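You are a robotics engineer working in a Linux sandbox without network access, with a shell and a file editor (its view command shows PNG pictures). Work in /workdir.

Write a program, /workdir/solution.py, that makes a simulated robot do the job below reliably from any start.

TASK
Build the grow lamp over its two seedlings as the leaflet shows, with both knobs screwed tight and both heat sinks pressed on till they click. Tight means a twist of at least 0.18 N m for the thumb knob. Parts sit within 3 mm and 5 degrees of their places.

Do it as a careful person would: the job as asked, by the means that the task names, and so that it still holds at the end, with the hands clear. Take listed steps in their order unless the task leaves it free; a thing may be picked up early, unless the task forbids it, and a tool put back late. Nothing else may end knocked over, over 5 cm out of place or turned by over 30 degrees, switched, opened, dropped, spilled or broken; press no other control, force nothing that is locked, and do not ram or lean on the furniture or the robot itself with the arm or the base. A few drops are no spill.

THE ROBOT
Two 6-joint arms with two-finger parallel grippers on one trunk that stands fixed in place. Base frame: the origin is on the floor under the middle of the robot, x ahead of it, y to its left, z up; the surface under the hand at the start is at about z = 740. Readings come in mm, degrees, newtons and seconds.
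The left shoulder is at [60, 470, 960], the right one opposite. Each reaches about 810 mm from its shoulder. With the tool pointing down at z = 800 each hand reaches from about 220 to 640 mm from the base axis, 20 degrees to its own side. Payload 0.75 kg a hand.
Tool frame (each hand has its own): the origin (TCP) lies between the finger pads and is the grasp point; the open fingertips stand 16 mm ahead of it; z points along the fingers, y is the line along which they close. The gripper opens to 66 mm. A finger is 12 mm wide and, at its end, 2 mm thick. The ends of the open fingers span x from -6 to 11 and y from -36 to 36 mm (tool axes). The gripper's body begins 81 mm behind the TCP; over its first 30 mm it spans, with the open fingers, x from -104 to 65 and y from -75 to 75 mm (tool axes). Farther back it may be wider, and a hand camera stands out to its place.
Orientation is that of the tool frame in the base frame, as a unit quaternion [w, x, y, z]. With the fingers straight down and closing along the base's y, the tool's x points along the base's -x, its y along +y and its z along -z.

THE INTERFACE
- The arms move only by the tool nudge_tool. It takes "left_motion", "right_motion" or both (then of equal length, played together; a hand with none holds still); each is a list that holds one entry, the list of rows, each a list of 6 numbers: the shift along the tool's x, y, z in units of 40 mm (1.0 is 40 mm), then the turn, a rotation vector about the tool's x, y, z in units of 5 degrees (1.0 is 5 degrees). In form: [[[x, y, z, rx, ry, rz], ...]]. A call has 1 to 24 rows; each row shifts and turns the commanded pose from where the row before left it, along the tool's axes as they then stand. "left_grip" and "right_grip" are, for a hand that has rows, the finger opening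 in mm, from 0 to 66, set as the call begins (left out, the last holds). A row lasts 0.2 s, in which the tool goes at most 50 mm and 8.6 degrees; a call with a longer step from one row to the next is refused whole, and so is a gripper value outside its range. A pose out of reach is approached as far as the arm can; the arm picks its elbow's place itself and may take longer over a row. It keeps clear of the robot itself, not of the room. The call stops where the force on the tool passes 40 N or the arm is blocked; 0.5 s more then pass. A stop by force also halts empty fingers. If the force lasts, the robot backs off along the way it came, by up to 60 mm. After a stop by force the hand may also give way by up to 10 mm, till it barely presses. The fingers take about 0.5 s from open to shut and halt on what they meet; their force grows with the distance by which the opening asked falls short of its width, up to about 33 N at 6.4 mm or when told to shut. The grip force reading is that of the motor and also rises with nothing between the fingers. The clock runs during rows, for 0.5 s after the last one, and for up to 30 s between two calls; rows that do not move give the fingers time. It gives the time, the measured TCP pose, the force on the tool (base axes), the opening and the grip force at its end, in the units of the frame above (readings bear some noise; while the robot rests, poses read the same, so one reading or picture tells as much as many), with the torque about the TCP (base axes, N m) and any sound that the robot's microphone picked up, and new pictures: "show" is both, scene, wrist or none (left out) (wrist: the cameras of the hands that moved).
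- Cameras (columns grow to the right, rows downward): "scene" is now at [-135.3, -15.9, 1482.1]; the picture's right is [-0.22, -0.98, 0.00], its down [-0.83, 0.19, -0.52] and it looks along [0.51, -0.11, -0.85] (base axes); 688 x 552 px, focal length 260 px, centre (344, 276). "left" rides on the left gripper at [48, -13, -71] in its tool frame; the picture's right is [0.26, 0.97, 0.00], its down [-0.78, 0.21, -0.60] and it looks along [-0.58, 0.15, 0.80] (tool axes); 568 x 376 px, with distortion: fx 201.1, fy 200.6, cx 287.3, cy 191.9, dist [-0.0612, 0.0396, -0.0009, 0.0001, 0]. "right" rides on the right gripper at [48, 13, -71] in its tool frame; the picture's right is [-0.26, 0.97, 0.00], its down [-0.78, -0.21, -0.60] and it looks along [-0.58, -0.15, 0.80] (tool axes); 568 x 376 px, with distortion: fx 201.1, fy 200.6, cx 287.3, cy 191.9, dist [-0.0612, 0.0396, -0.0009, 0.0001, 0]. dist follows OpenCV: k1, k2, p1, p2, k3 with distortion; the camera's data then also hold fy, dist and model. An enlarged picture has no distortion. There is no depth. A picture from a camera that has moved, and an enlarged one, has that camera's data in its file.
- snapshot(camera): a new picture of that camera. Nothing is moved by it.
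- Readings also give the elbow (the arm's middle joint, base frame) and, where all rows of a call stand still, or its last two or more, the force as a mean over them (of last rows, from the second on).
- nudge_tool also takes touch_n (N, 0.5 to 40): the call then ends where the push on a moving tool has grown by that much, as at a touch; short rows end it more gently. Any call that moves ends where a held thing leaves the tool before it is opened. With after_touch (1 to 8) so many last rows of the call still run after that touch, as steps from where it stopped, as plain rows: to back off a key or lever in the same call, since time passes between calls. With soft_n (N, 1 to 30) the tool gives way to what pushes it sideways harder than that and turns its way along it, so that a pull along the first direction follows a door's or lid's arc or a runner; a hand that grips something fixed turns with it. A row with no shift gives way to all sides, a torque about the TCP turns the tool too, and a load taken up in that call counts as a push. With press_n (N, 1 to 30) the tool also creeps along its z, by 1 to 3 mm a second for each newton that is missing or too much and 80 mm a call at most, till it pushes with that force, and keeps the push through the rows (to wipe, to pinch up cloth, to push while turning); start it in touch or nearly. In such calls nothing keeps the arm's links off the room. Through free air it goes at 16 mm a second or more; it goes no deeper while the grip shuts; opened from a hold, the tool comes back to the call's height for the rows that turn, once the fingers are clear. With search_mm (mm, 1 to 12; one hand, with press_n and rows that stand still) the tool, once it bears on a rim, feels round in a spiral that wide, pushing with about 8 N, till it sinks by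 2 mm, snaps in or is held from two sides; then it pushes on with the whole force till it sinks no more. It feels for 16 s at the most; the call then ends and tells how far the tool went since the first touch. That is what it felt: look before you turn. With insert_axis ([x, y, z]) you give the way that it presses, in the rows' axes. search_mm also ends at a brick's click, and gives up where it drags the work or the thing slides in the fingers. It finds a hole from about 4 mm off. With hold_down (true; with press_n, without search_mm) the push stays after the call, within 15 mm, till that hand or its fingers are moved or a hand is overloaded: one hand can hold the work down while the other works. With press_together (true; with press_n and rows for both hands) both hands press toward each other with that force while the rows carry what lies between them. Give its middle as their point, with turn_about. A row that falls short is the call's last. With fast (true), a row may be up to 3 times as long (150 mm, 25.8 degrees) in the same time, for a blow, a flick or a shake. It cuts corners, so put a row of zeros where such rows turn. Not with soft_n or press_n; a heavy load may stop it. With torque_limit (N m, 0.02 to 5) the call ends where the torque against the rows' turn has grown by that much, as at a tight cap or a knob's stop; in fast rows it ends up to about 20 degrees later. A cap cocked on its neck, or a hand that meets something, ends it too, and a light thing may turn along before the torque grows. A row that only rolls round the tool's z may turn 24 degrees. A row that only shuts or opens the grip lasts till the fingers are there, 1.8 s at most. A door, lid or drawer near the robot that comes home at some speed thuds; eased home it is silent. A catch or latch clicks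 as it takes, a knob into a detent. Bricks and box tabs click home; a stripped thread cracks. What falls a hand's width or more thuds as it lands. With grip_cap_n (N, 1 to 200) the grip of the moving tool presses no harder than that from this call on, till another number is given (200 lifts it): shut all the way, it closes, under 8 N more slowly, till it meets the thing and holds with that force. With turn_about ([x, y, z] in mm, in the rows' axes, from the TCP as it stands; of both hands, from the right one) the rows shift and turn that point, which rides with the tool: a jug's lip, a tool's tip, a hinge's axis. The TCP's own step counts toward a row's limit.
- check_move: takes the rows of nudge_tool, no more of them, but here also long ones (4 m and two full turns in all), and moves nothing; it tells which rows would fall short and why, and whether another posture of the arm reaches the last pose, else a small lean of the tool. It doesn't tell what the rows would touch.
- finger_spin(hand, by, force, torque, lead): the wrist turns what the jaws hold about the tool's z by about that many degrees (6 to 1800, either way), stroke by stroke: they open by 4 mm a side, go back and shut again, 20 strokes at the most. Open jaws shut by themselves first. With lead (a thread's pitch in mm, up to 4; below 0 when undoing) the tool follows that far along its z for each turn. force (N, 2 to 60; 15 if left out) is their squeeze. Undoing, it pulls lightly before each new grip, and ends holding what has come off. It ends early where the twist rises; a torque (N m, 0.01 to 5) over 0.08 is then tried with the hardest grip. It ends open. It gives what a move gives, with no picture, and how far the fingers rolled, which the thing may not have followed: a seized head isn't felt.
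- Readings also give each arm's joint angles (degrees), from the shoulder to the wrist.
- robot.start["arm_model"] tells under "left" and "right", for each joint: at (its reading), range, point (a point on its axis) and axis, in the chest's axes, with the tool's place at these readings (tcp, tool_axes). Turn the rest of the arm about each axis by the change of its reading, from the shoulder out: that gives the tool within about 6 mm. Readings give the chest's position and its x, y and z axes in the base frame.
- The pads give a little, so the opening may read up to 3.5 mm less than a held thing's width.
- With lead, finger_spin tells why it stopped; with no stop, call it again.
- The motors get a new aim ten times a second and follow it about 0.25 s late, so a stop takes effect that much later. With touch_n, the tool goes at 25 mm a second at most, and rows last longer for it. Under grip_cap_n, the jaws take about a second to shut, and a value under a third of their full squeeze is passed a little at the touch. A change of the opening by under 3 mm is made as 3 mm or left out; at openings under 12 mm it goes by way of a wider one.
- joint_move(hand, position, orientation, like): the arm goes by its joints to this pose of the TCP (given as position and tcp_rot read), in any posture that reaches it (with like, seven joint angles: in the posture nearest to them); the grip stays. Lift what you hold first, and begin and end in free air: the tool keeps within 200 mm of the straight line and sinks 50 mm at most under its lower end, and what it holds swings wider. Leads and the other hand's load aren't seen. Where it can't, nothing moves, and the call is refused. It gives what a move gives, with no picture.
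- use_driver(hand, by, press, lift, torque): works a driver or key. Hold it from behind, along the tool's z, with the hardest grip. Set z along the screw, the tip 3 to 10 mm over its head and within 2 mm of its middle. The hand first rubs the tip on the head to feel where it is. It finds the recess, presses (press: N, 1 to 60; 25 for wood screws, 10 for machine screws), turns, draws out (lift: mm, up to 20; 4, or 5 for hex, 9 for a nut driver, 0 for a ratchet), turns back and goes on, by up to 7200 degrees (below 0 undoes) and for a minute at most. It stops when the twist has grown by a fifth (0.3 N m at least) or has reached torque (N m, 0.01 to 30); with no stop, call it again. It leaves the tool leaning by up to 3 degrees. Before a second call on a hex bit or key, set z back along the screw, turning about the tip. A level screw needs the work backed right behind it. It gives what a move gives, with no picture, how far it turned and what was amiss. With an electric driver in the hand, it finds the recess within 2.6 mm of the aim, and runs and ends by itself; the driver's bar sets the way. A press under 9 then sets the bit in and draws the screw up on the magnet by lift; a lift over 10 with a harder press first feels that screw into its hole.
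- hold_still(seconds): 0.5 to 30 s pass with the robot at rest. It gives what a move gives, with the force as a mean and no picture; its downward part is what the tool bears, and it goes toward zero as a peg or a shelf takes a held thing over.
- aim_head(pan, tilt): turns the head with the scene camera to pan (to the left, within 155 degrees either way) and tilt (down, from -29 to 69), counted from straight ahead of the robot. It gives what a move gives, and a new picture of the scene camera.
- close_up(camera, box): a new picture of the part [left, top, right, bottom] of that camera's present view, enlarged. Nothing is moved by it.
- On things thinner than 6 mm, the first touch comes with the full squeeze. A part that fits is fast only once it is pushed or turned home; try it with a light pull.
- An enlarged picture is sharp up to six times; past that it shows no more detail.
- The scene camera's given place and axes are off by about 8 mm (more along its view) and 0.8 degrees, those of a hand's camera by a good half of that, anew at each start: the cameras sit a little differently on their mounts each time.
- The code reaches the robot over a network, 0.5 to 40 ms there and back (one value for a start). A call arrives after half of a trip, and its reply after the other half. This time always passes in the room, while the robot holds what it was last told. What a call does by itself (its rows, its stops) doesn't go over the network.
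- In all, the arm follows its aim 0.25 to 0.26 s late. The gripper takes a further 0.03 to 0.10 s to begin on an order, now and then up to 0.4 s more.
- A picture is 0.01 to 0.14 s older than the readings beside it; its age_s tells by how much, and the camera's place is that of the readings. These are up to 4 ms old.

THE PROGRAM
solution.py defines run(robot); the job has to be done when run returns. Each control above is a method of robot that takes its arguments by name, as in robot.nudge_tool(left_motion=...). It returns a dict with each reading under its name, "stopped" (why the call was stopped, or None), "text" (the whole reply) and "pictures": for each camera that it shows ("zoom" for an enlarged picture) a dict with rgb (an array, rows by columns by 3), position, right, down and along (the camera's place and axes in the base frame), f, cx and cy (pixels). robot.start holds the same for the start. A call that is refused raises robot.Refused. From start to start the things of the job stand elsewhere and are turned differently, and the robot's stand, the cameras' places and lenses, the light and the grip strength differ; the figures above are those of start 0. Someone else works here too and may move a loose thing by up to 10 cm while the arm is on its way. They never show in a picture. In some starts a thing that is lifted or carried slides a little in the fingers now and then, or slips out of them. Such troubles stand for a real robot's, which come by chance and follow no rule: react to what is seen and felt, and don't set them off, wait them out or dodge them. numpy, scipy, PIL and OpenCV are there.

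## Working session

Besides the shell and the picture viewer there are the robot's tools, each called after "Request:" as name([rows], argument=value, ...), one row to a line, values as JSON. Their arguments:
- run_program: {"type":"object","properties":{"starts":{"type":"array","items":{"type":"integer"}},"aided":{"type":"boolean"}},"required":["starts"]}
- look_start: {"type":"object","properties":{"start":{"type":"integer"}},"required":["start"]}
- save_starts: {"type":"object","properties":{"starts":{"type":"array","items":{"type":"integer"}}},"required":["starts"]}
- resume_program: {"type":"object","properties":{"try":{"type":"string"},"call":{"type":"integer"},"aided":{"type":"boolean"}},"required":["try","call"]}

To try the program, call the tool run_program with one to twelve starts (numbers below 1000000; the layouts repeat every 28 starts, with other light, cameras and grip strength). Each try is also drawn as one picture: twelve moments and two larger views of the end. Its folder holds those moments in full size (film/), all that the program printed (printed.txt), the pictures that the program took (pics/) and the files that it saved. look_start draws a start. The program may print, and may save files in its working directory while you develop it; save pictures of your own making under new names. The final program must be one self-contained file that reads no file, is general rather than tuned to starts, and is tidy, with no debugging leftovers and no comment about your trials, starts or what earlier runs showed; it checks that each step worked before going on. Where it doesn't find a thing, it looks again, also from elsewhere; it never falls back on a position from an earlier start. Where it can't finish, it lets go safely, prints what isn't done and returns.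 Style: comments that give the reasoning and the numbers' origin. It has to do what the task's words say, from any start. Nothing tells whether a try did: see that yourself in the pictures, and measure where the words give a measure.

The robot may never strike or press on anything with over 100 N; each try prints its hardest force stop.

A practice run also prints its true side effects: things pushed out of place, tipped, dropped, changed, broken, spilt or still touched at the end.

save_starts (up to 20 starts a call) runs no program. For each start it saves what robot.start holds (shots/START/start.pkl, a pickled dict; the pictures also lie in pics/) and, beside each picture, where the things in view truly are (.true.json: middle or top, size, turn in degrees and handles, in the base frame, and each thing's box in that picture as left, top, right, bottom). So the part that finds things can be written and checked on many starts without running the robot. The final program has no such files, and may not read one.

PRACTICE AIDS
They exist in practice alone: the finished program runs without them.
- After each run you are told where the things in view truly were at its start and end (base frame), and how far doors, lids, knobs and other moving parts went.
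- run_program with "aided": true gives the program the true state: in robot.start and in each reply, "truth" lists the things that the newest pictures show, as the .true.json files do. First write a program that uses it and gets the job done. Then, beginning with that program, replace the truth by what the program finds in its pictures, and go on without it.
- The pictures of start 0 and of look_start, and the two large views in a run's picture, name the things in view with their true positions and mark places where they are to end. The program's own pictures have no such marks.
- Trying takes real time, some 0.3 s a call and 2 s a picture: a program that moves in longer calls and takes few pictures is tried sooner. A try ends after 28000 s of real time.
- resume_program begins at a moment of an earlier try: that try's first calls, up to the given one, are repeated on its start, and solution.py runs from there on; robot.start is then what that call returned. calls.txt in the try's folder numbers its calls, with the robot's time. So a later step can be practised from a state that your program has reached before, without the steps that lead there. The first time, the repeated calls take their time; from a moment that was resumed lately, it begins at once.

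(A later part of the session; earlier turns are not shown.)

```bash
cd /workdir; cat src/20_vision.py src/30_arm.py
```

```text
# ---------------------------------------------------------------- pictures and outline fitting

SEEN = 0.45  # the share of an outline that must lie on edges; a wrong match gets about 0.3


def camera_pose(picture):
    u, _, v = np.linalg.svd(np.column_stack([picture["right"], picture["down"], picture["along"]]))
    return pose(picture["position"], u @ v)


def jogged(m, step, frame):
    """The pose m moved by a step (shifts, turns) given in that frame of the part."""
    return m @ frame @ pose(step[:3], step[3:]) @ inv(frame)


class View:
    """An enlarged (so undistorted) picture, with the camera's pose and whatever blocks its sight."""

    def __init__(self, picture, camera):
        self.rgb = picture["rgb"]
        self.lab = cv2.cvtColor(self.rgb.astype(np.float32) / 255, cv2.COLOR_RGB2Lab)
        self.f = picture["f"]
        self.middle = np.array([picture["cx"], picture["cy"]]) - 0.5
        self.size = np.array(self.rgb.shape[1::-1])
        self.camera = camera
        self.blocked = np.zeros(self.rgb.shape[:2], np.uint8)

    def pixels(self, points, camera=None):
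        seen = apply(inv(self.camera if camera is None else camera), points)
        return self.middle + self.f * seen[..., :2] / np.maximum(seen[..., 2:], 5.0)

    def block(self, corners):
        """Mark the picture of a convex body as not to be trusted."""
        hull = cv2.convexHull(np.clip(self.pixels(corners), -2e4, 2e4).astype(np.int32))
        cv2.fillConvexPoly(self.blocked, hull, 1)

    def open_at(self, uv):
        x, y = np.clip(np.round(uv), 0, self.size - 1).astype(int).T
        return (uv > 3).all(1) & (uv < self.size - 4).all(1) & (self.blocked[y, x] == 0)

    def on_plane(self, uv, height):
        ray = self.camera[:3, :3] @ np.append((np.asarray(uv) - self.middle) / self.f, 1)
        return self.camera[:3, 3] + ray * (height - self.camera[2, 3]) / ray[2]

    def scale(self, point):
        """Pixels per mm at that point."""
        return self.f / max(apply(inv(self.camera), point)[2], 20.0)

    def outline(self, shape, m, others=()):
        """The edges of the shape at pose m that this view shows: samples, pixels, outward normals."""
        eye = self.camera[:3, 3]
        edges = shape.edges(apply(inv(m), eye))
        points = apply(m, edges.at)
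        uv = self.pixels(points)
        keep = self.open_at(uv)
        for other, where in others:
            keep[keep] = ~other.hides(apply(inv(where), points[keep]), apply(inv(where), eye))
        edges, points, uv = edges.only(keep), points[keep], uv[keep]
        along = self.pixels(points + 0.05 * edges.along @ m[:3, :3].T) - uv
        normal = along[:, ::-1] * (1, -1) / (norm(along, axis=1)[:, None] + 1e-9)
        outward = self.pixels(points + 0.05 * edges.out @ m[:3, :3].T) - uv
        return edges, uv, normal * np.where((normal * outward).sum(1) < 0, -1, 1)[:, None]

    def find_edges(self, edges, uv, normal, span):
        """Look span pixels either way along each normal; gives the offsets and strengths of the best steps."""
        steps = np.arange(-span - 2, span + 2.01, 0.5)
        profile = 0
        for aside in (-2, -1, 0, 1, 2):
            at = (uv + aside * normal[:, ::-1] * (1, -1))[:, None] + steps[:, None] * normal[:, None]
            profile = profile + cv2.remap(self.lab, at.astype(np.float32), None, cv2.INTER_LINEAR,
                                          borderMode=cv2.BORDER_REPLICATE) / 5
        change, steps = profile[:, :-4] - profile[:, 4:], steps[2:-2]
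        # Against other things a part's colour says which way the step must go; a crease may go either way.
        strength = np.where(edges.hue.any(1)[:, None], np.maximum((change * edges.hue[:, None]).sum(2), 0),
                            norm(change, axis=2))
        peak = np.zeros(strength.shape, bool)
        peak[:, 1:-1] = (strength[:, 1:-1] >= strength[:, 2:]) & (strength[:, 1:-1] > strength[:, :-2])
        best = np.clip((np.sqrt(strength) * peak * np.exp(-(steps / span) ** 2)).argmax(1), 1, len(steps) - 2)
        a, b, c = (strength[np.arange(len(uv)), best + k] for k in (-1, 0, 1))
        offset = steps[best] + 0.25 * np.clip((a - c) / np.minimum(a - 2 * b + c, -1e-6), -2, 2)
        return offset, b * peak[np.arange(len(uv)), best]

    def search(self, shape, m, extent, others=(), frame=np.eye(4), budget=5000):
        """Try a grid of poses within extent of m (steps as in jogged); gives the best score and pose."""
        edges, uv, normal = self.outline(shape, m, others)
        if len(uv) < 8:
            return 0.0, m
        few = slice(None, None, len(uv) // 160 + 1)
        edges, uv, normal, extent = edges.only(few), uv[few], normal[few], np.array(extent, float)
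        # The grid is as fine as the budget allows, and the picture is blurred to match it.
        travel = extent * [np.percentile(norm(self.pixels(apply(jogged(m, d, frame), edges.at)) - uv, axis=1), 80)
                           for d in np.eye(6)]
        pitch = 1.5
        while np.prod(2 * np.round(travel / pitch) + 1) > budget:
            pitch *= 1.15
        counts = np.round(travel / pitch).astype(int)
        grid = np.array(list(itertools.product(*[np.arange(-n, n + 1) / max(n, 1) for n in counts])))
        moves = grid * extent
        turned = apply(inv(frame), edges.at) @ Rotation.from_rotvec(-moves[:, 3:], degrees=True).as_matrix()
        shrink = max(1.0, pitch / 2)
        small = cv2.resize(cv2.GaussianBlur(self.lab, (0, 0), 0.45 * pitch), None, fx=1 / shrink, fy=1 / shrink)
        gx, gy = (cv2.Sobel(small, cv2.CV_32F, dx, 1 - dx) * pitch / shrink / 6 for dx in (1, 0))
        cells = np.clip((self.pixels(apply(m @ frame, turned + moves[:, None, :3])) + 0.5) / shrink, 0,
                        np.array(small.shape[1::-1]) - 1).astype(int)
        score = np.zeros(len(moves))
        for i, ((c, s), hue, weight) in enumerate(zip(normal, edges.hue, edges.weight)):
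            x, y = gx[cells[:, i, 1], cells[:, i, 0]], gy[cells[:, i, 1], cells[:, i, 0]]
            step = np.maximum(-(c * x + s * y) @ hue, 0) if hue.any() else norm(c * x + s * y, axis=1)
            score += weight * np.tanh(np.maximum(step - norm(c * y - s * x, axis=1), 0) / 5)
        score *= (1 - 0.03 * (grid ** 2).sum(1)) / (edges.weight.sum() + 3)
        best = jogged(m, moves[score.argmax()], frame)
        if pitch > 3.5:
            return self.search(shape, best, extent * np.minimum(1.7 / np.maximum(counts, 1), 0.7), others, frame)
        return score.max(), best


def edge_weights(edges, offset, strength, span):
    """Faint edges and those far off the outline count for little."""
    return edges.weight * np.clip(strength / 8, 0, 1) / (1 + (offset / (0.3 * span)) ** 2) ** 2


def fit(views, shape, start, freedom, spans=(2.5, 1.5, 1.0, 0.7), others=(), prior=None, frame=np.eye(4)):
    """Refine a pose till the shape's edges lie on those in the views.

    freedom is how far the pose may be from the prior (steps as in jogged), spans how far
    edges are sought in each round (mm). Gives the pose, the matched share of the outline and the covariance.
    """
    m, prior, stiffness = start, start if prior is None else prior, np.diag(1 / np.square(freedom, dtype=float))
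    for span_mm in spans:
        found = []
        for view in views:
            edges, uv, normal = view.outline(shape, m, others)
            if len(uv):
                span = max(2.0, span_mm * view.scale(m[:3, 3]))
                offset, strength = view.find_edges(edges, uv, normal, span)
                found.append((view, edges, uv + offset[:, None] * normal, normal, strength, span))
        if not found:
            return m, 0.0, inv(stiffness)
        for _ in range(3):
            drift = inv(prior @ frame) @ m @ frame
            lhs, rhs = stiffness.copy(), -stiffness @ np.r_[drift[:3, 3], turn_of(drift[:3, :3])]
            matched = total = 0
            for view, edges, target, normal, strength, span in found:
                miss = [((view.pixels(apply(jogged(m, d, frame), edges.at)) - target) * normal).sum(1)
                        for d in np.vstack([np.zeros(6), 0.01 * np.eye(6)])]
                slope = (np.column_stack(miss[1:]) - miss[0][:, None]) / 0.01
                # Neighbouring samples err alike, so each is taken as good to half a search span only.
                weight = edge_weights(edges, miss[0], strength, span) / (0.5 * span) ** 2
                lhs += slope.T @ (weight[:, None] * slope)
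                rhs -= slope.T @ (weight * miss[0])
                matched += edges.weight[(np.abs(miss[0]) < 0.55 * span) & (strength > 2.5)].sum()
                total += edges.weight.sum()
            step = np.linalg.solve(lhs, rhs)
            m, share = jogged(m, step, frame), matched / (total + 3)
    return m, share, inv(lhs)



def locate(views, shape, m, extent, freedom, others=(), frame=np.eye(4)):
    """Search the first view within extent of m, then fit in all; gives what fit gives."""
    count = int(np.ceil(extent[5] / 12))  # the outline is worked out anew every 24 degrees
    yaws = (np.arange(count) * 2 + 1 - count) * extent[5] / count if count else [0]
    extent = (*extent[:5], extent[5] / max(count, 1))
    _, start = max((views[0].search(shape, jogged(m, (0, 0, 0, 0, 0, yaw), frame), extent, others, frame)
                    for yaw in yaws), key=lambda found: found[0])
    # The prior keeps the height and tilt that are expected, at the place and turn that were found.
    drift = inv(m @ frame) @ start @ frame
    prior = jogged(m, (*drift[:2, 3], 0, 0, 0, yaw_of(drift)), frame)
    pixel = 1 / views[0].scale(start[:3, 3])
    return fit(views, shape, start, freedom, np.maximum((1.6, 1.1, 0.7, 0.6), np.array((6, 4, 3, 2.5)) * pixel),
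               others, prior, frame)

# ---------------------------------------------------------------- the arms

UPPER_ARM, FOREARM, HAND = np.array([60.0, 0.0, 300.0]), 300.0, 199.8  # from arm_model
JOINT_LOW = np.array([-170, -100, 2, -170, -100, -170.0])  # arm_model's ranges, less a margin
JOINT_HIGH = np.array([170, 68, 172, 170, 120, 170.0])
STRETCH = 598.0  # shoulder to wrist; the links add up to 606, and the aim must be free to lead
# Degrees by which a joint sags below its aim, and by which it trails it while it slides (fitted to the readings).
# The second rows are the growth of each per metre of reach.
SAG = np.array([[0, 0, 0.3, 0, 0.1, 0], [0, 2.7, 0, 0, 0, 0]])
FRICTION = np.array([[0.11, 0.3, 0.38, 0.16, 0.21, 0.21], [0, 1.7, 0, 0, 0, 0]])
STIFFNESS = np.array([43, 265, 227, 78, 37, 10.4])  # N m per radian, from the forces read while pressing


def about_y(angle):
    c, s = np.cos(np.radians(angle)), np.sin(np.radians(angle))
    return np.array([[c, 0, s], [0, 1, 0], [-s, 0, c]])


def about_z(angle):
    c, s = np.cos(np.radians(angle)), np.sin(np.radians(angle))
    return np.array([[c, -s, 0], [s, c, 0], [0, 0, 1]])


class Arm:
    """One arm. Poses given to it and read from it are true ones, with the joints' zero errors taken out.

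    The controller's aim can't be read, and it wanders by 0.4 mm a call. So it is tracked here, led by the
    joints' sag and friction, and put right after each free move from where the joints have come to rest.
    """

    def __init__(self, rig, name):
        self.rig, self.name = rig, name
        self.sign = 1 if name == "right" else -1
        model = rig.robot.start["arm_model"][name]
        self.shoulder = np.array(model["point"][1]) + np.round(rig.robot.start["chest position"])
        self.zero = np.zeros(6)  # true joint angles less read ones
        self.way = np.zeros(6)  # -1 to 1: which way each joint last slid
        self.read(rig.robot.start)
        self.plan, self.aim = self.q, self.aim_for(self.q)  # where the joints should be; what the controller is told
        self.lens = rig.robot.start["pictures"][name]
        self.nominal_mount = inv(self.tool) @ camera_pose(self.lens)
        self.mount = self.nominal_mount
        self.opening = 66.0
        self.load = self.hold = None  # the thing in the fingers, and its pose in the tool's frame
        self.source = None  # where it stood, and the grip that took it

    def chain(self, q):
        """Joint points, joint axes and tool pose at these angles."""
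        s = self.sign
        swing = about_z(s * q[0])
        elbow = self.shoulder + swing @ about_y(q[1]) @ UPPER_ARM
        fore = swing @ about_y(q[1] + q[2])
        wrist = elbow + FOREARM * fore[:, 2]
        hand = fore @ about_z(s * q[3]) @ about_y(q[4])
        points = np.array([self.shoulder, self.shoulder, elbow, wrist, wrist, wrist])
        axes = np.array([s * UP, swing[:, 1], swing[:, 1], s * fore[:, 2], hand[:, 1], s * hand[:, 2]])
        return points, axes, pose(wrist + HAND * hand[:, 2], hand @ about_z(s * q[5]))

    def solve(self, m):
        """Joint angles for a pose, elbow up and wrist bent down; out of reach, the arm is stretched."""
        x, y, z = m[:3, 3] - HAND * m[:3, 2] - self.shoulder
        upper, span = norm(UPPER_ARM), norm([x, y, z])
        bend = np.arccos(np.clip((span ** 2 - upper ** 2 - FOREARM ** 2) / (2 * upper * FOREARM), -1, 1))
        lift = np.arctan2(np.hypot(x, y), z) - np.arctan2(FOREARM * np.sin(bend), upper + FOREARM * np.cos(bend))
        crook = np.arctan2(UPPER_ARM[0], UPPER_ARM[2])
        swing, q1, q2 = np.degrees([np.arctan2(y, x), lift - crook, bend + crook])
        r = (about_z(swing) @ about_y(q1 + q2)).T @ m[:3, :3]
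        q3, q4, q5 = np.degrees([np.arctan2(r[1, 2], r[0, 2]), np.arccos(np.clip(r[2, 2], -1, 1)),
                                 np.arctan2(r[2, 1], -r[2, 0])])
        return np.array([self.sign * swing, q1, q2, self.sign * q3, q4, self.sign * q5])

    def angles(self, m):
        """The read angles at which the tool truly stands at m."""
        return self.solve(m) - self.zero

    def true_pose(self, q):
        return self.chain(q + self.zero)[2]

    def slack(self, m):
        """How far inside its reach (mm) and joint ranges (degrees) the arm is at m; below 0 it can't."""
        if norm(m[:3, 3] - HAND * m[:3, 2] - self.shoulder) > STRETCH + 6:
            return -10.0
        q = self.angles(m)
        span = norm(self.chain(q)[0][3] - self.shoulder)
        # The wrist is kept well bent and the forearm little rolled: a straight wrist flips over.
        return min(STRETCH - span, *(q - JOINT_LOW), *(JOINT_HIGH - q), q[4] - 15, 75 - abs(q[3]))

    def read(self, reply):
        """Fuse the readings of pose (0.1 mm, 0.12 degrees) and joints (0.1 degrees) into joint angles."""
        q = np.delete(np.array(reply[self.name + "_joint angles"], float), 2)
        w, x, y, z = reply[self.name + "_tcp_rot"]
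        points, axes, m = self.chain(q)
        miss = np.r_[(reply[self.name + "_position"] - m[:3, 3]) / 0.1,
                     turn_of(Rotation.from_quat([x, y, z, w]).as_matrix() @ m[:3, :3].T) / 0.12, np.zeros(6)]
        slope = np.vstack([np.radians(np.cross(axes, m[:3, 3] - points).T) / 0.1, axes.T / 0.12, np.eye(6) / 0.1])
        self.q = q + np.linalg.lstsq(slope, miss, rcond=None)[0]
        self.gap = reply[self.name + "_finger_gap"]

    @property
    def tool(self):
        return self.true_pose(self.q)

    def aim_for(self, q):
        reach = norm((self.chain(q)[0][3] - self.shoulder)[:2]) / 1000
        return self.chain(q + (1, reach) @ (self.way * FRICTION - SAG))[2]

    def correct(self, trust):
        """Take that share of each joint's miss as an error of the tracked aim."""
        self.aim = self.chain(self.solve(self.aim) + trust * np.clip(self.q - self.plan, -1.5, 1.5))[2]

    def send(self, aims, **options):
        """Play a list of aim poses as rows; ends at the first stop and tells why."""
        longest = 126 if options.get("fast") else 42  # a row may turn by 8.6 degrees, a fast one three times that
        aims = [between(a, b, (i + 1) / count) for a, b in zip([self.aim] + aims, aims)
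                for count in [int(span_of(a, b) / longest) + 1] for i in range(count)]
        for first in range(0, len(aims), 24):
            rows, before = [], self.aim
            for aim in aims[first:first + 24]:
                step = inv(before) @ aim
                rows.append([*map(float, step[:3, 3] / 40), *map(float, turn_of(step[:3, :3]) / 5)])
                before = aim
            reply = self.rig.call("nudge_tool", **{self.name + "_motion": [rows], self.name + "_grip": self.opening},
                                  **options)
            stop = reply["stopped"] or ("out of reach" if "out of reach" in reply["text"] else None)
            self.aim = before
            if stop:
                self.plan, self.aim, self.way = self.q, self.chain(self.q)[2], 0 * self.way
            if self.lost_load():
                raise Trouble(f"the {self.load.kind.name} slipped out of the fingers")
            if stop:
                return stop
        return None

    def lost_load(self):
        return self.load is not None and self.gap < self.load.kind.width - 6

    def paced(self, path, pace):
        """The way through these joint angles cut into rows of up to pace mm, easing in and out."""
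        path = np.array([self.plan] + list(path))
        fine = np.vstack([path[:1]] + [np.linspace(a, b, int(np.abs(b - a).max() / 2) + 2)[1:]
                                       for a, b in zip(path, path[1:])])
        poses = [self.chain(q)[2] for q in fine]
        way = np.cumsum([0] + [span_of(a, b) + 1e-6 for a, b in zip(poses, poses[1:])])
        steps = []
        while sum(steps) < way[-1]:
            count = len(steps) + 1
            steps = [min(pace, 4 * 2.2 ** i, 2.5 * 2.0 ** (count - 1 - i)) for i in range(count)]
        marks = np.cumsum(steps) * way[-1] / sum(steps)
        return np.column_stack([np.interp(marks, way, column) for column in fine.T])

    def follow(self, path, pace=30.0, learn=0.6, **options):
        """Go through a list of joint angles (with no pace, one a row). learn is 0 where the hand may touch."""
        start, aims = self.plan, []
        for q in self.paced(path, pace) if pace else path:
            self.plan, self.way = q, np.clip(self.way + (q - self.plan) / 0.03, -1, 1)
            aims.append(self.aim_for(q))
        stop = self.send(aims, **options)
        self.correct(learn * (np.abs(self.way) > 0.9) * (np.abs(self.plan - start) > 0.02))
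        return stop

    def line(self, goal, pace=15.0, learn=0.6):
        """Straight to a pose."""
        here = self.true_pose(self.plan)
        count = int(span_of(here, goal) / 10) + 1
        return self.follow([self.angles(between(here, goal, (i + 1) / count)) for i in range(count)], pace, learn)

    def glide(self, goal, point=(0, 0, 0), side=0.5, spin=1.0):
        """Come down on a pose again and again, till that point of the tool is within side mm of its upright line.

        A joint that sticks may be anywhere in its friction band. So each is made to slide in from one side;
        then a stroke repeats to 0.4 mm, and the arm can go on down with no joint turning back.
        """
        q = self.angles(goal)
        top = self.angles(raised(goal, 12)) - q
        top = np.where(top < 0, -1, 1) * np.maximum(np.abs(top), 0.3)
        for trust in (0.6, 0.5, 0.5, 0.5):
            self.follow([q + part * top for part in (1, 1, 0.55, 0.2, 0)], None, 0)
            self.correct(trust)
            miss = apply(self.tool, point) - apply(goal, point)
            if norm(miss[:2]) < side and abs(miss[2]) < 2.5 and abs(wrap(yaw_of(self.tool) - yaw_of(goal))) < spin:
                return

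    def relax(self):
        """Stop pushing."""
        self.plan, self.way = self.q, 0 * self.way
        self.follow([self.q], None)

    def grip(self, opening, force=200, rows=1):
        self.opening = float(opening)
        self.send([self.aim] * rows, grip_cap_n=force)
        return self.gap
```

```bash
cd /workdir; cat src/40_rig.py src/45_survey.py
```

```text
# ---------------------------------------------------------------- what stands on the table

CELL, MAP_CORNER, MAP_SIZE = 2.5, np.array([100.0, -800.0]), np.array([360, 640])
CRUISE = TABLE + 95  # long moves stay above any loose part (the pots are 80 high), wherever it may have got to


def cells_of(points):
    return np.clip((points[..., :2] - MAP_CORNER) / CELL + 0.5, 0, MAP_SIZE - 1).astype(np.int32)


def disc(radius):
    return cv2.getStructuringElement(cv2.MORPH_ELLIPSE, (2 * int(round(radius)) + 1,) * 2)


class Ground:
    """A height map of the clutter and the given things, widened by a small margin and by a large one."""

    def __init__(self, clutter, things):
        tops = np.full(MAP_SIZE, TABLE, np.float32)
        hulls = [apply(thing.pose, hull) for thing in things for hull in thing.kind.bulk]
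        for hull in sorted(hulls, key=lambda hull: hull[:, 2].max()):
            cv2.fillConvexPoly(tops, cv2.convexHull(cells_of(hull)[:, ::-1].copy()), float(hull[:, 2].max()))
        self.tops = np.maximum(tops, clutter)
        self.near, self.wide = (cv2.dilate(self.tops, disc(margin / CELL)) for margin in (2.5, 15))

    def headroom(self, points):
        """The least height of the points above the map, with the small margin and with the large one."""
        x, y = cells_of(points).T
        return (points[:, 2] - self.near[x, y]).min(), (points[:, 2] - self.wide[x, y]).min()


# ---------------------------------------------------------------- the robot as a whole

class Rig:
    """Both arms and the cameras, and what is known of the table."""

    def __init__(self, robot):
        self.robot, self.arms, self.things = robot, [], []
        self.arms = [Arm(self, name) for name in ("right", "left")]
        self.clutter = np.full(MAP_SIZE, TABLE, np.float32)
        self.snapped, self.doubts = False, []

    def call(self, name, **arguments):
        reply = getattr(self.robot, name)(**arguments)
        if "left_position" in reply:
            self.snapped |= bool(re.search("snap|click", str(reply.get("heard"))))
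            for arm in self.arms:
                arm.read(reply)
                if arm.load:
                    arm.load.pose = arm.tool @ arm.hold
        return reply

    def all(self, kind):
        return [thing for thing in self.things if thing.kind is kind]

    def loose(self, *kinds):
        return [thing for thing in self.things if thing.kind in kinds and not thing.fitted]

    def ground(self, *without, coming=()):
        without += tuple(arm.load for arm in self.arms)
        return Ground(self.clutter, [thing for thing in self.things if thing not in without] + list(coming))

    # ------------------------------------------------------------ moving

    def body(self, arm, q, gap, load=True):
        """Points on the hand, its load and the forearm at these joint angles."""
        joints, _, tool = arm.chain(q + arm.zero)
        forearm = np.linspace(joints[3], joints[2], 14)[:, None] + grid((-36, 36), (-36, 36), (-42, -42), pitch=18)
        points = [apply(tool, gripper_points(gap)), forearm.reshape(-1, 3)]
        if load and arm.load:
            points.append(apply(tool @ arm.hold, arm.load.kind.shape.hull[::3]))
        return np.vstack(points)

    def route(self, arm, goal):
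        """Joint angles along a way to the goal: up, across as low as is safe, and down."""
        ground, ends = self.ground(), (arm.tool, goal)

        def aloft(m, height):
            m = raised(m, max(0, height - m[2, 3]))
            x, y, z = m[:3, 3] - HAND * m[:3, 2] - arm.shoulder
            excess = max(0, 1 - np.sqrt(STRETCH ** 2 - z ** 2) / np.hypot(x, y))
            return shifted(m, (-excess * x, -excess * y, 0))

        def headroom(path):
            return np.min([(*ground.headroom(points), points[:, 2].min())
                           for points in (self.body(arm, q, max(arm.gap, arm.opening)) for q in path)], axis=0)

        floor = CRUISE if norm((goal - ends[0])[:2, 3]) > 70 else TABLE
        allowed = min(0, *(headroom([arm.angles(m)])[0] for m in ends)) - 1
        lowest = min(m[2, 3] for m in ends)
        # A way round by the front of the table is taken only if it saves much height.
        for _, height, detour in sorted((height + 90 * detour, height, detour) for detour in (0, 1)
                                        for height in np.arange(lowest, 1160, 15)):
            up, down = ([arm.angles(aloft(m, z)) for z in np.linspace(m[2, 3], height, 9)] for m in ends)
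            marks = [up[-1], down[-1]]
            if detour:
                middle = arm.true_pose(np.mean(marks, axis=0))
                marks.insert(1, arm.angles(aloft(shifted(middle, (250 - middle[0, 3], 0, 0)), height)))
            across = [q for a, b in zip(marks, marks[1:])
                      for q in np.linspace(a, b, int(np.abs((b - a) * (1, 1, 1, .4, .4, .25)).max() / 1.5) + 2)]
            if all(wide > 12 and low > floor for _, wide, low in (headroom([q]) for q in across)) and \
                    headroom(up + down)[0] > allowed and all(arm.slack(arm.true_pose(q)) > -2 for q in marks):
                return up + across + down[::-1]
        raise Trouble(f"the {arm.name} arm finds no free way")

    def travel(self, arm, goal):
        for other in self.arms:
            if other is not arm:
                self.park(other)
        stop = arm.follow(self.route(arm, goal), 35)
        if stop:
            raise Trouble(f"the {arm.name} arm was stopped on its way: {stop}")
        if span_of(arm.tool, goal) > 6:
            arm.line(goal)

    def park(self, arm):
        """Out of the other arm's way and out of the head camera's sight of the parts."""
        spot = tool_pose((250, -arm.sign * 480, 1030))
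        if norm(arm.tool[:3, 3] - spot[:3, 3]) > 30:
            arm.follow(self.route(arm, spot), 40)

    # ------------------------------------------------------------ looking with a hand's camera

    def view(self, arm, points, margin=6.0):
        """An enlarged picture of these points and margin mm round them, with the fingers masked."""
        lens = arm.lens
        size = np.array(lens["rgb"].shape[1::-1])
        seen = apply(inv(arm.tool @ arm.mount), points)
        depth = np.maximum(seen[:, 2:], 20)
        low, high = (np.clip((lens["cx"], lens["cy"]) + lens["f"] * (seen[:, :2] + sign * margin) / depth, 0, size)
                     for sign in (-1, 1))
        low, high = low.min(0), high.max(0)
        half = size / 2 * max(1 / 6, *((high - low) / size))
        middle = np.clip((low + high) / 2, half, size - half)
        picture = self.call("close_up", camera=arm.name, box=[*map(float, middle - half), *map(float, middle + half)])
        picture = picture["pictures"]["zoom"]
        # The joints creep a little after a move, so their angles are taken from the picture's own data.
        q = arm.solve(camera_pose(picture) @ inv(arm.nominal_mount))
        view = self.masked(View(picture, arm.true_pose(q) @ arm.mount), arm, arm.true_pose(q))
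        view.q = q
        return view

    def masked(self, view, arm, tool):
        view.tool = tool
        for side in (-1, 1):
            sections = apply(tool, finger_sections(arm.gap, side))
            for pair in zip(sections, sections[1:]):
                view.block(np.vstack(pair))
        return view

    def others(self, thing):
        """The things that may stand in the way of a look at this one."""
        return [(other.kind.shape, other.pose) for other in self.things
                if other is not thing and norm((other.at - thing.at)[:2]) < 260]

    # ------------------------------------------------------------ calibration

    def vantages(self, arm, target, count, distances):
        """Poses that see the target well, in postures as unlike each other as the room allows."""
        ground, found = self.ground(), []
        towards = np.degrees(np.arctan2(*(target - arm.shoulder)[1::-1]))
        for heading, lean, roll, distance in itertools.product(range(-80, 81, 20), (-10, 5, 20, 35), (-45, 0, 45),
                                                               distances):
            m = tool_pose(target, towards + heading, lean) @ pose(by=(0, 0, roll)) @ pose((-10, 0, -distance))
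            if arm.slack(m) > 3 and ground.headroom(self.body(arm, arm.angles(m), 66))[1] > 55:
                found.append(arm.angles(m))
        if not found:
            return []
        found = np.array(found)
        scaled = found / (found.std(0) + 1)
        chosen = [norm(scaled - scaled.mean(0), axis=1).argmin()]
        while len(chosen) < count:
            chosen.append(norm(scaled[:, None] - scaled[chosen], axis=2).min(1).argmax())
        order = chosen[:1] + sorted(chosen[1:], key=lambda i: found[i, 5])
        return [arm.true_pose(found[i]) for i in order]

    def calibrate(self, base):
        """Find the joints' zero errors and the cameras' true mounts from several looks at the base."""
        sights, first = {}, base.pose
        # Expected errors: the joints, the cameras (from the task's text), and the base as the head saw it.
        spread = np.array(([1, 1, 1, 2, 2, 2] + [3, 3, 3, .35, .35, .35]) * 2 + [20, 20, 2])
        x = np.zeros(27)

        def misfit(trial):
            for arm, own in zip(self.arms, trial[:24].reshape(2, 12)):
                arm.zero, arm.mount = own[:6], pose(own[6:9], own[9:]) @ arm.nominal_mount
            base.pose = first @ upright((*trial[24:26], 0), trial[26])
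            misses = [trial / spread]
            for (arm, view), (_, seen, whiten) in sights.items():
                drift = inv(arm.true_pose(view.q) @ arm.mount @ seen) @ base.pose
                misses.append(whiten @ np.r_[drift[:3, 3], turn_of(drift[:3, :3])])
            return np.concatenate(misses)

        def measure(arm, view, doubt):
            view.camera = arm.true_pose(view.q) @ arm.mount
            _, m = view.search(BASE.shape, base.pose, np.array((1, 1, .4, 0, 0, .2)) * doubt, self.others(base))
            m, share, cover = fit([view], BASE.shape, m, (20, 20, 20, 4, 4, 4), (7, 5, 3, 2, 1.3, 1)[2 * (doubt < 5):],
                                  self.others(base))
            if share > max(0.55, sights.get((arm, view), [0])[0] - 0.02):
                # The arm model itself is good to about 0.4 mm and 0.15 degrees.
                whiten = inv(np.linalg.cholesky(cover + np.diag([.16] * 3 + [.02] * 3)))
                sights[arm, view] = share, inv(view.camera) @ m, whiten
                x[:] = least_squares(misfit, x, x_scale=spread, loss="soft_l1", f_scale=2, max_nfev=12).x
                misfit(x)

        for arm in self.arms:
            views = []
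            for m in self.vantages(arm, base.at + 15 * UP, 7, (150, 210)):
                self.travel(arm, m)
                doubt = (45, 15, 8)[min(sum(seer is arm for seer, _ in sights), 2)]
                views.append(self.view(arm, apply(base.pose, BASE.shape.hull), doubt))
                measure(arm, views[-1], doubt)
            # The first views were matched from a poor guess and may have caught on wrong edges.
            for view in views + views:
                measure(arm, view, 3)
            if sum(seer is arm for seer, _ in sights) < 4:
                raise Trouble(f"the {arm.name} hand's camera can't make out the base")


# ---------------------------------------------------------------- finding the parts

STOCK = {BASE: 1, SAUCER: 1, BAR: 1, HOLDER: 1, POST: 2, POT: 2, SINK: 2, MODULE: 2, SHADE: 2, KNOB: 2}
# Colours against the table's own, which cancels the light and the camera's cast: the logarithms of
# brightness, of red over green and of blue over green, then the scatter of each (measured in close-ups).
TONES = {WHITE: (.28, -.07, .12, .2, .04, .05), GREEN: (-.75, -.58, -.28, .35, .2, .12),
         CLAY: (-.75, .43, -.15, .35, .11, .11), WOOD: (-.65, .24, -.27, .35, .08, .11),
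         BLACK: (-1.35, -.07, .14, .4, .1, .12), PINK: (-.15, .49, .33, .35, .13, .22),
         BLUE: (-1.05, -.52, .66, .45, .2, .22)}
MAP_POINTS = np.dstack([*(MAP_CORNER[:, None, None] + CELL * np.indices(MAP_SIZE)), np.full(MAP_SIZE, TABLE)])


class Outlook:
    """A wide view of the table, sorted by colour."""

    def __init__(self, view):
        self.view = view
        logs = np.log(cv2.GaussianBlur(view.rgb.astype(np.float32), (0, 0), 1) + 8)
        # Most of the work area is bare, so its median is the table's colour.
        uv = view.pixels(grid((300, 700), (-400, 400), (TABLE, TABLE), pitch=6))
        x, y = uv[view.open_at(uv)].astype(int).T
        logs -= np.median(logs[y, x], axis=0)
        self.tone = np.dstack([logs.mean(2), logs[..., 0] - logs[..., 1], logs[..., 2] - logs[..., 1]])
        # Shadows darken the table but hardly tint it.
        self.bare = (norm(self.tone[..., 1:], axis=2) < 0.07) & (self.tone[..., 0] > -0.7)
        lit = self.flat(self.bare & (self.tone[..., 0] > -0.4), 0) > 0.5
        lit = cv2.morphologyEx(lit.astype(np.uint8), cv2.MORPH_OPEN, disc(6))
        self.table = cv2.fillConvexPoly(0 * lit, cv2.convexHull(cv2.findNonZero(lit)), 1) > 0 if lit.any() else lit > 0

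    def likeness(self, hue):
        tone = np.array(TONES[hue], np.float32)
        return np.exp(-0.25 * (((self.tone - tone[:3]) / tone[3:]) ** 2).sum(2) ** 2 / 3)

    def flat(self, picture, height):
        """The picture laid out on the map's cells, as if all that it shows were this high over the table."""
        uv = self.view.pixels(MAP_POINTS + height * UP).astype(np.float32)
        return cv2.remap(picture.astype(np.float32), uv, None, cv2.INTER_LINEAR)

    def cover(self, things, margin=0.0):
        """Which pixels these things take up, with margin mm round them."""
        mask = np.zeros(self.bare.shape, np.uint8)
        for thing in things:
            for hull in thing.kind.bulk:
                corners = cv2.convexHull(np.clip(self.view.pixels(apply(thing.pose, hull)), -2e4, 2e4).astype(np.int32))
                cv2.fillConvexPoly(mask, corners, 1)
                cv2.polylines(mask, [corners], True, 1, int(2 * margin * self.view.scale(thing.at)) + 1)
        return mask > 0

    def shows_gone(self, thing):
        """Whether there is bare table where the thing should be. The steel posts mirror the table."""
        if thing.kind is POST or not self.view.open_at(self.view.pixels(thing.at[None]))[0]:
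            return False
        return self.bare[self.cover([thing])].mean() > 0.6

    def guesses(self, kind, likeness):
        """The poses at which the kind's footprint is best filled by its colour, with little of that round it."""
        flat = self.flat(likeness, 0.4 * kind.shape.high[2])
        half, scores = int(kind.radius / CELL) + 10, []
        yaws = range(0, 180, 10) if kind.radius > 40 else [0]
        for yaw in yaws:
            corners = np.round(apply(upright((0, 0, 0), yaw), kind.shape.hull)[:, 1::-1] / CELL + half)
            stamp = cv2.fillConvexPoly(np.zeros((2 * half + 1,) * 2, np.float32), cv2.convexHull(corners.astype(np.int32)), 1)
            ring = cv2.dilate(stamp, disc(9)) - cv2.dilate(stamp, disc(4))
            scores.append(cv2.filter2D(flat, -1, stamp / stamp.sum() - 0.7 * ring / ring.sum()))
        score, best = np.max(scores, axis=0) * self.table, np.argmax(scores, axis=0)
        least = max(0.06, 0.3 * score.max())
        for _ in range(6):
            cell = np.unravel_index(score.argmax(), score.shape)
            if score[cell] > least:
                yield upright(MAP_POINTS[cell], yaws[best[cell]])
            score[norm(MAP_POINTS - MAP_POINTS[cell], axis=2) < 10 + 0.7 * kind.radius] = 0

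    def find(self, kind, known):
        """The best match for a further part of this kind that stands on the table, or None."""
        view, others = self.view, [(thing.kind.shape, thing.pose) for thing in known]
        if kind is POST:
            slots = [holder.pose @ pose((0, y, 10)) for holder in known if holder.kind is HOLDER for y in (-33, 33)]
            found = [locate([view], kind.shape, m, (5, 5, 0, 0, 0, 0), (3, 3, .1, .1, .1, 1), others)
                     for m in slots if all(norm(thing.at - m[:3, 3]) > 20 for thing in known)]
            return next((Thing(kind, m) for m, share, _ in found if share > 0.55), None)
        free = ~self.cover(known, 3) & (view.blocked == 0)
        likeness, best = self.likeness(kind.shape.solids[0].hue) * free, (0.0, None)
        for m in self.guesses(kind, likeness):
            spin = 10 if kind.radius > 40 else kind.symmetry / 2 * kind.keyed
            reach = 10 + 0.15 * kind.height
            m, share, _ = locate([view], kind.shape, m, (reach, reach, 0, 0, 0, spin),
                                 (5, 5, .1, .1, .1, 5 if spin else .01), others)
            inside = self.cover([Thing(kind, m)]) & free
            fill = likeness[inside].sum() / (inside.sum() + 20)
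            if share > SEEN + 0.1 and fill > kind.fill and share + fill > best[0]:
                best = share + fill, Thing(kind, m)
            if best[0] > 0.7 + kind.fill and share > 0.7:
                break
        return best[1]

    def clutter(self, known):
        """Heights of all else on the table: as tall as it can be, going by its outline in this one view."""
        odd = cv2.morphologyEx((~self.bare & ~self.cover(known, 6)).astype(np.uint8), cv2.MORPH_OPEN, disc(4))
        odd = cv2.morphologyEx(odd, cv2.MORPH_CLOSE, disc(4))
        taken, tops = self.table.copy(), np.full(MAP_SIZE, TABLE, np.float32)
        for height in range(0, 220, 10):
            taken &= self.flat(odd, height) > 0.5
            tops += 10 * taken
        return cv2.morphologyEx(tops, cv2.MORPH_CLOSE, disc(5))


class Surveyor(Rig):
    """Keeps track of where the parts stand."""

    head_error = np.eye(4)

    def overview(self):
        """The head camera's view of the work area, pieced together from six pictures enlarged four times."""
        for arm in self.arms:
            self.park(arm)
        wide = self.call("aim_head", pan=0, tilt=48)["pictures"]["scene"]
        h, w = (length / 4 for length in wide["rgb"].shape[:2])
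        tiles = [[self.call("close_up", camera="scene", box=[w * x, h * y, w * (x + 1), h * (y + 1)])["pictures"]["zoom"]
                  for x in (0.5, 1.5, 2.5)] for y in (1, 2)]
        whole = dict(tiles[0][0], rgb=np.vstack([np.hstack([tile["rgb"] for tile in row]) for row in tiles]))
        return Outlook(View(whole, self.head_error @ camera_pose(whole)))

    def missing(self):
        return [kind for kind, count in STOCK.items() if len(self.all(kind)) < count]

    def take_stock(self, outlook):
        """Drop the loose things that have left their spots, and look for those that are missing."""
        held = [arm.load for arm in self.arms]
        self.things = [thing for thing in self.things if thing.fitted or thing in held or not outlook.shows_gone(thing)]
        for kind in self.missing():
            while kind in self.missing() and (thing := outlook.find(kind, self.things)):
                self.things.append(thing)

    def survey(self, near=None):
        """Find all the parts: with the head's camera, then with the hands' from above, beginning near that point."""
        head = self.overview()
        self.take_stock(head)
        x, y, _ = self.base.at
        near = (x + 150, y + 280, TABLE) if near is None else near  # the posts hide what stands behind them
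        targets = grid((x - 110, x + 130), (y - 270, y + 270), (TABLE, TABLE), pitch=270)
        for target in sorted(targets, key=lambda target: norm(target - near)):
            for arm in sorted(self.arms, key=lambda arm: norm(arm.shoulder - target)):
                for m in self.vantages(arm, target, 1, (260, 320)) if self.missing() else ():
                    self.travel(arm, m)
                    self.take_stock(Outlook(self.view(arm, target + grid((-150, 150), (-170, 170), (0, 0), pitch=170))))
        return head

    def forget(self, thing):
        """Drop a part that is not where it was. A post may have been moved together with its holder."""
        mates = self.loose(POST, HOLDER) if thing.kind is POST else []
        self.things = [other for other in self.things
                       if other is not thing and not (other in mates and norm(other.at - thing.at) < 80)]

    def move_lamp(self, before, after):
        """One built-in part was found to have moved, so all the others have moved with it."""
        for thing in self.things:
            if thing.fitted:
                thing.pose = standing(after) @ inv(standing(before)) @ thing.pose

    def find_lamp(self):
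        m, share, _ = locate([self.overview().view], BASE.shape, self.base.pose, (110, 110, 0, 0, 0, 30),
                             (5, 5, .1, .1, .1, 5))
        if share > SEEN and span_of(self.base.pose, m) > 8:
            self.move_lamp(self.base.pose, m)

    def prepare(self):
        """Find the base, calibrate the hands' cameras and the head's on it, then find all the rest."""
        for _ in range(3):
            head, self.things = self.overview(), []
            self.take_stock(head)
            if self.all(BASE):
                break
        else:
            raise Trouble("the base is not seen")
        self.base, self.clutter = self.all(BASE)[0], head.clutter(self.things)
        self.base.fitted = True
        # The base's size in the picture also tells how far off the camera is along its view.
        seen = fit([head.view], BASE.shape, self.base.pose, (30, 30, 30, .3, .3, 3), (4, 3, 2, 2))[0]
        self.calibrate(self.base)
        self.head_error = self.base.pose @ inv(standing(seen))
        for thing in self.things:
            thing.pose = thing.pose if thing is self.base else self.replotted(head.view, thing)
        head = self.survey()
        self.table, self.clutter = head.table, head.clutter(self.things)

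    def replotted(self, view, thing):
        """The pose of a thing that the head saw before its camera's error was known."""
        eye, m = apply(self.head_error, view.camera[:3, 3]), self.head_error @ thing.pose
        return shifted(m, (m[:3, 3] - eye) * (thing.at[2] - m[2, 3]) / (m[2, 3] - eye[2]))
```

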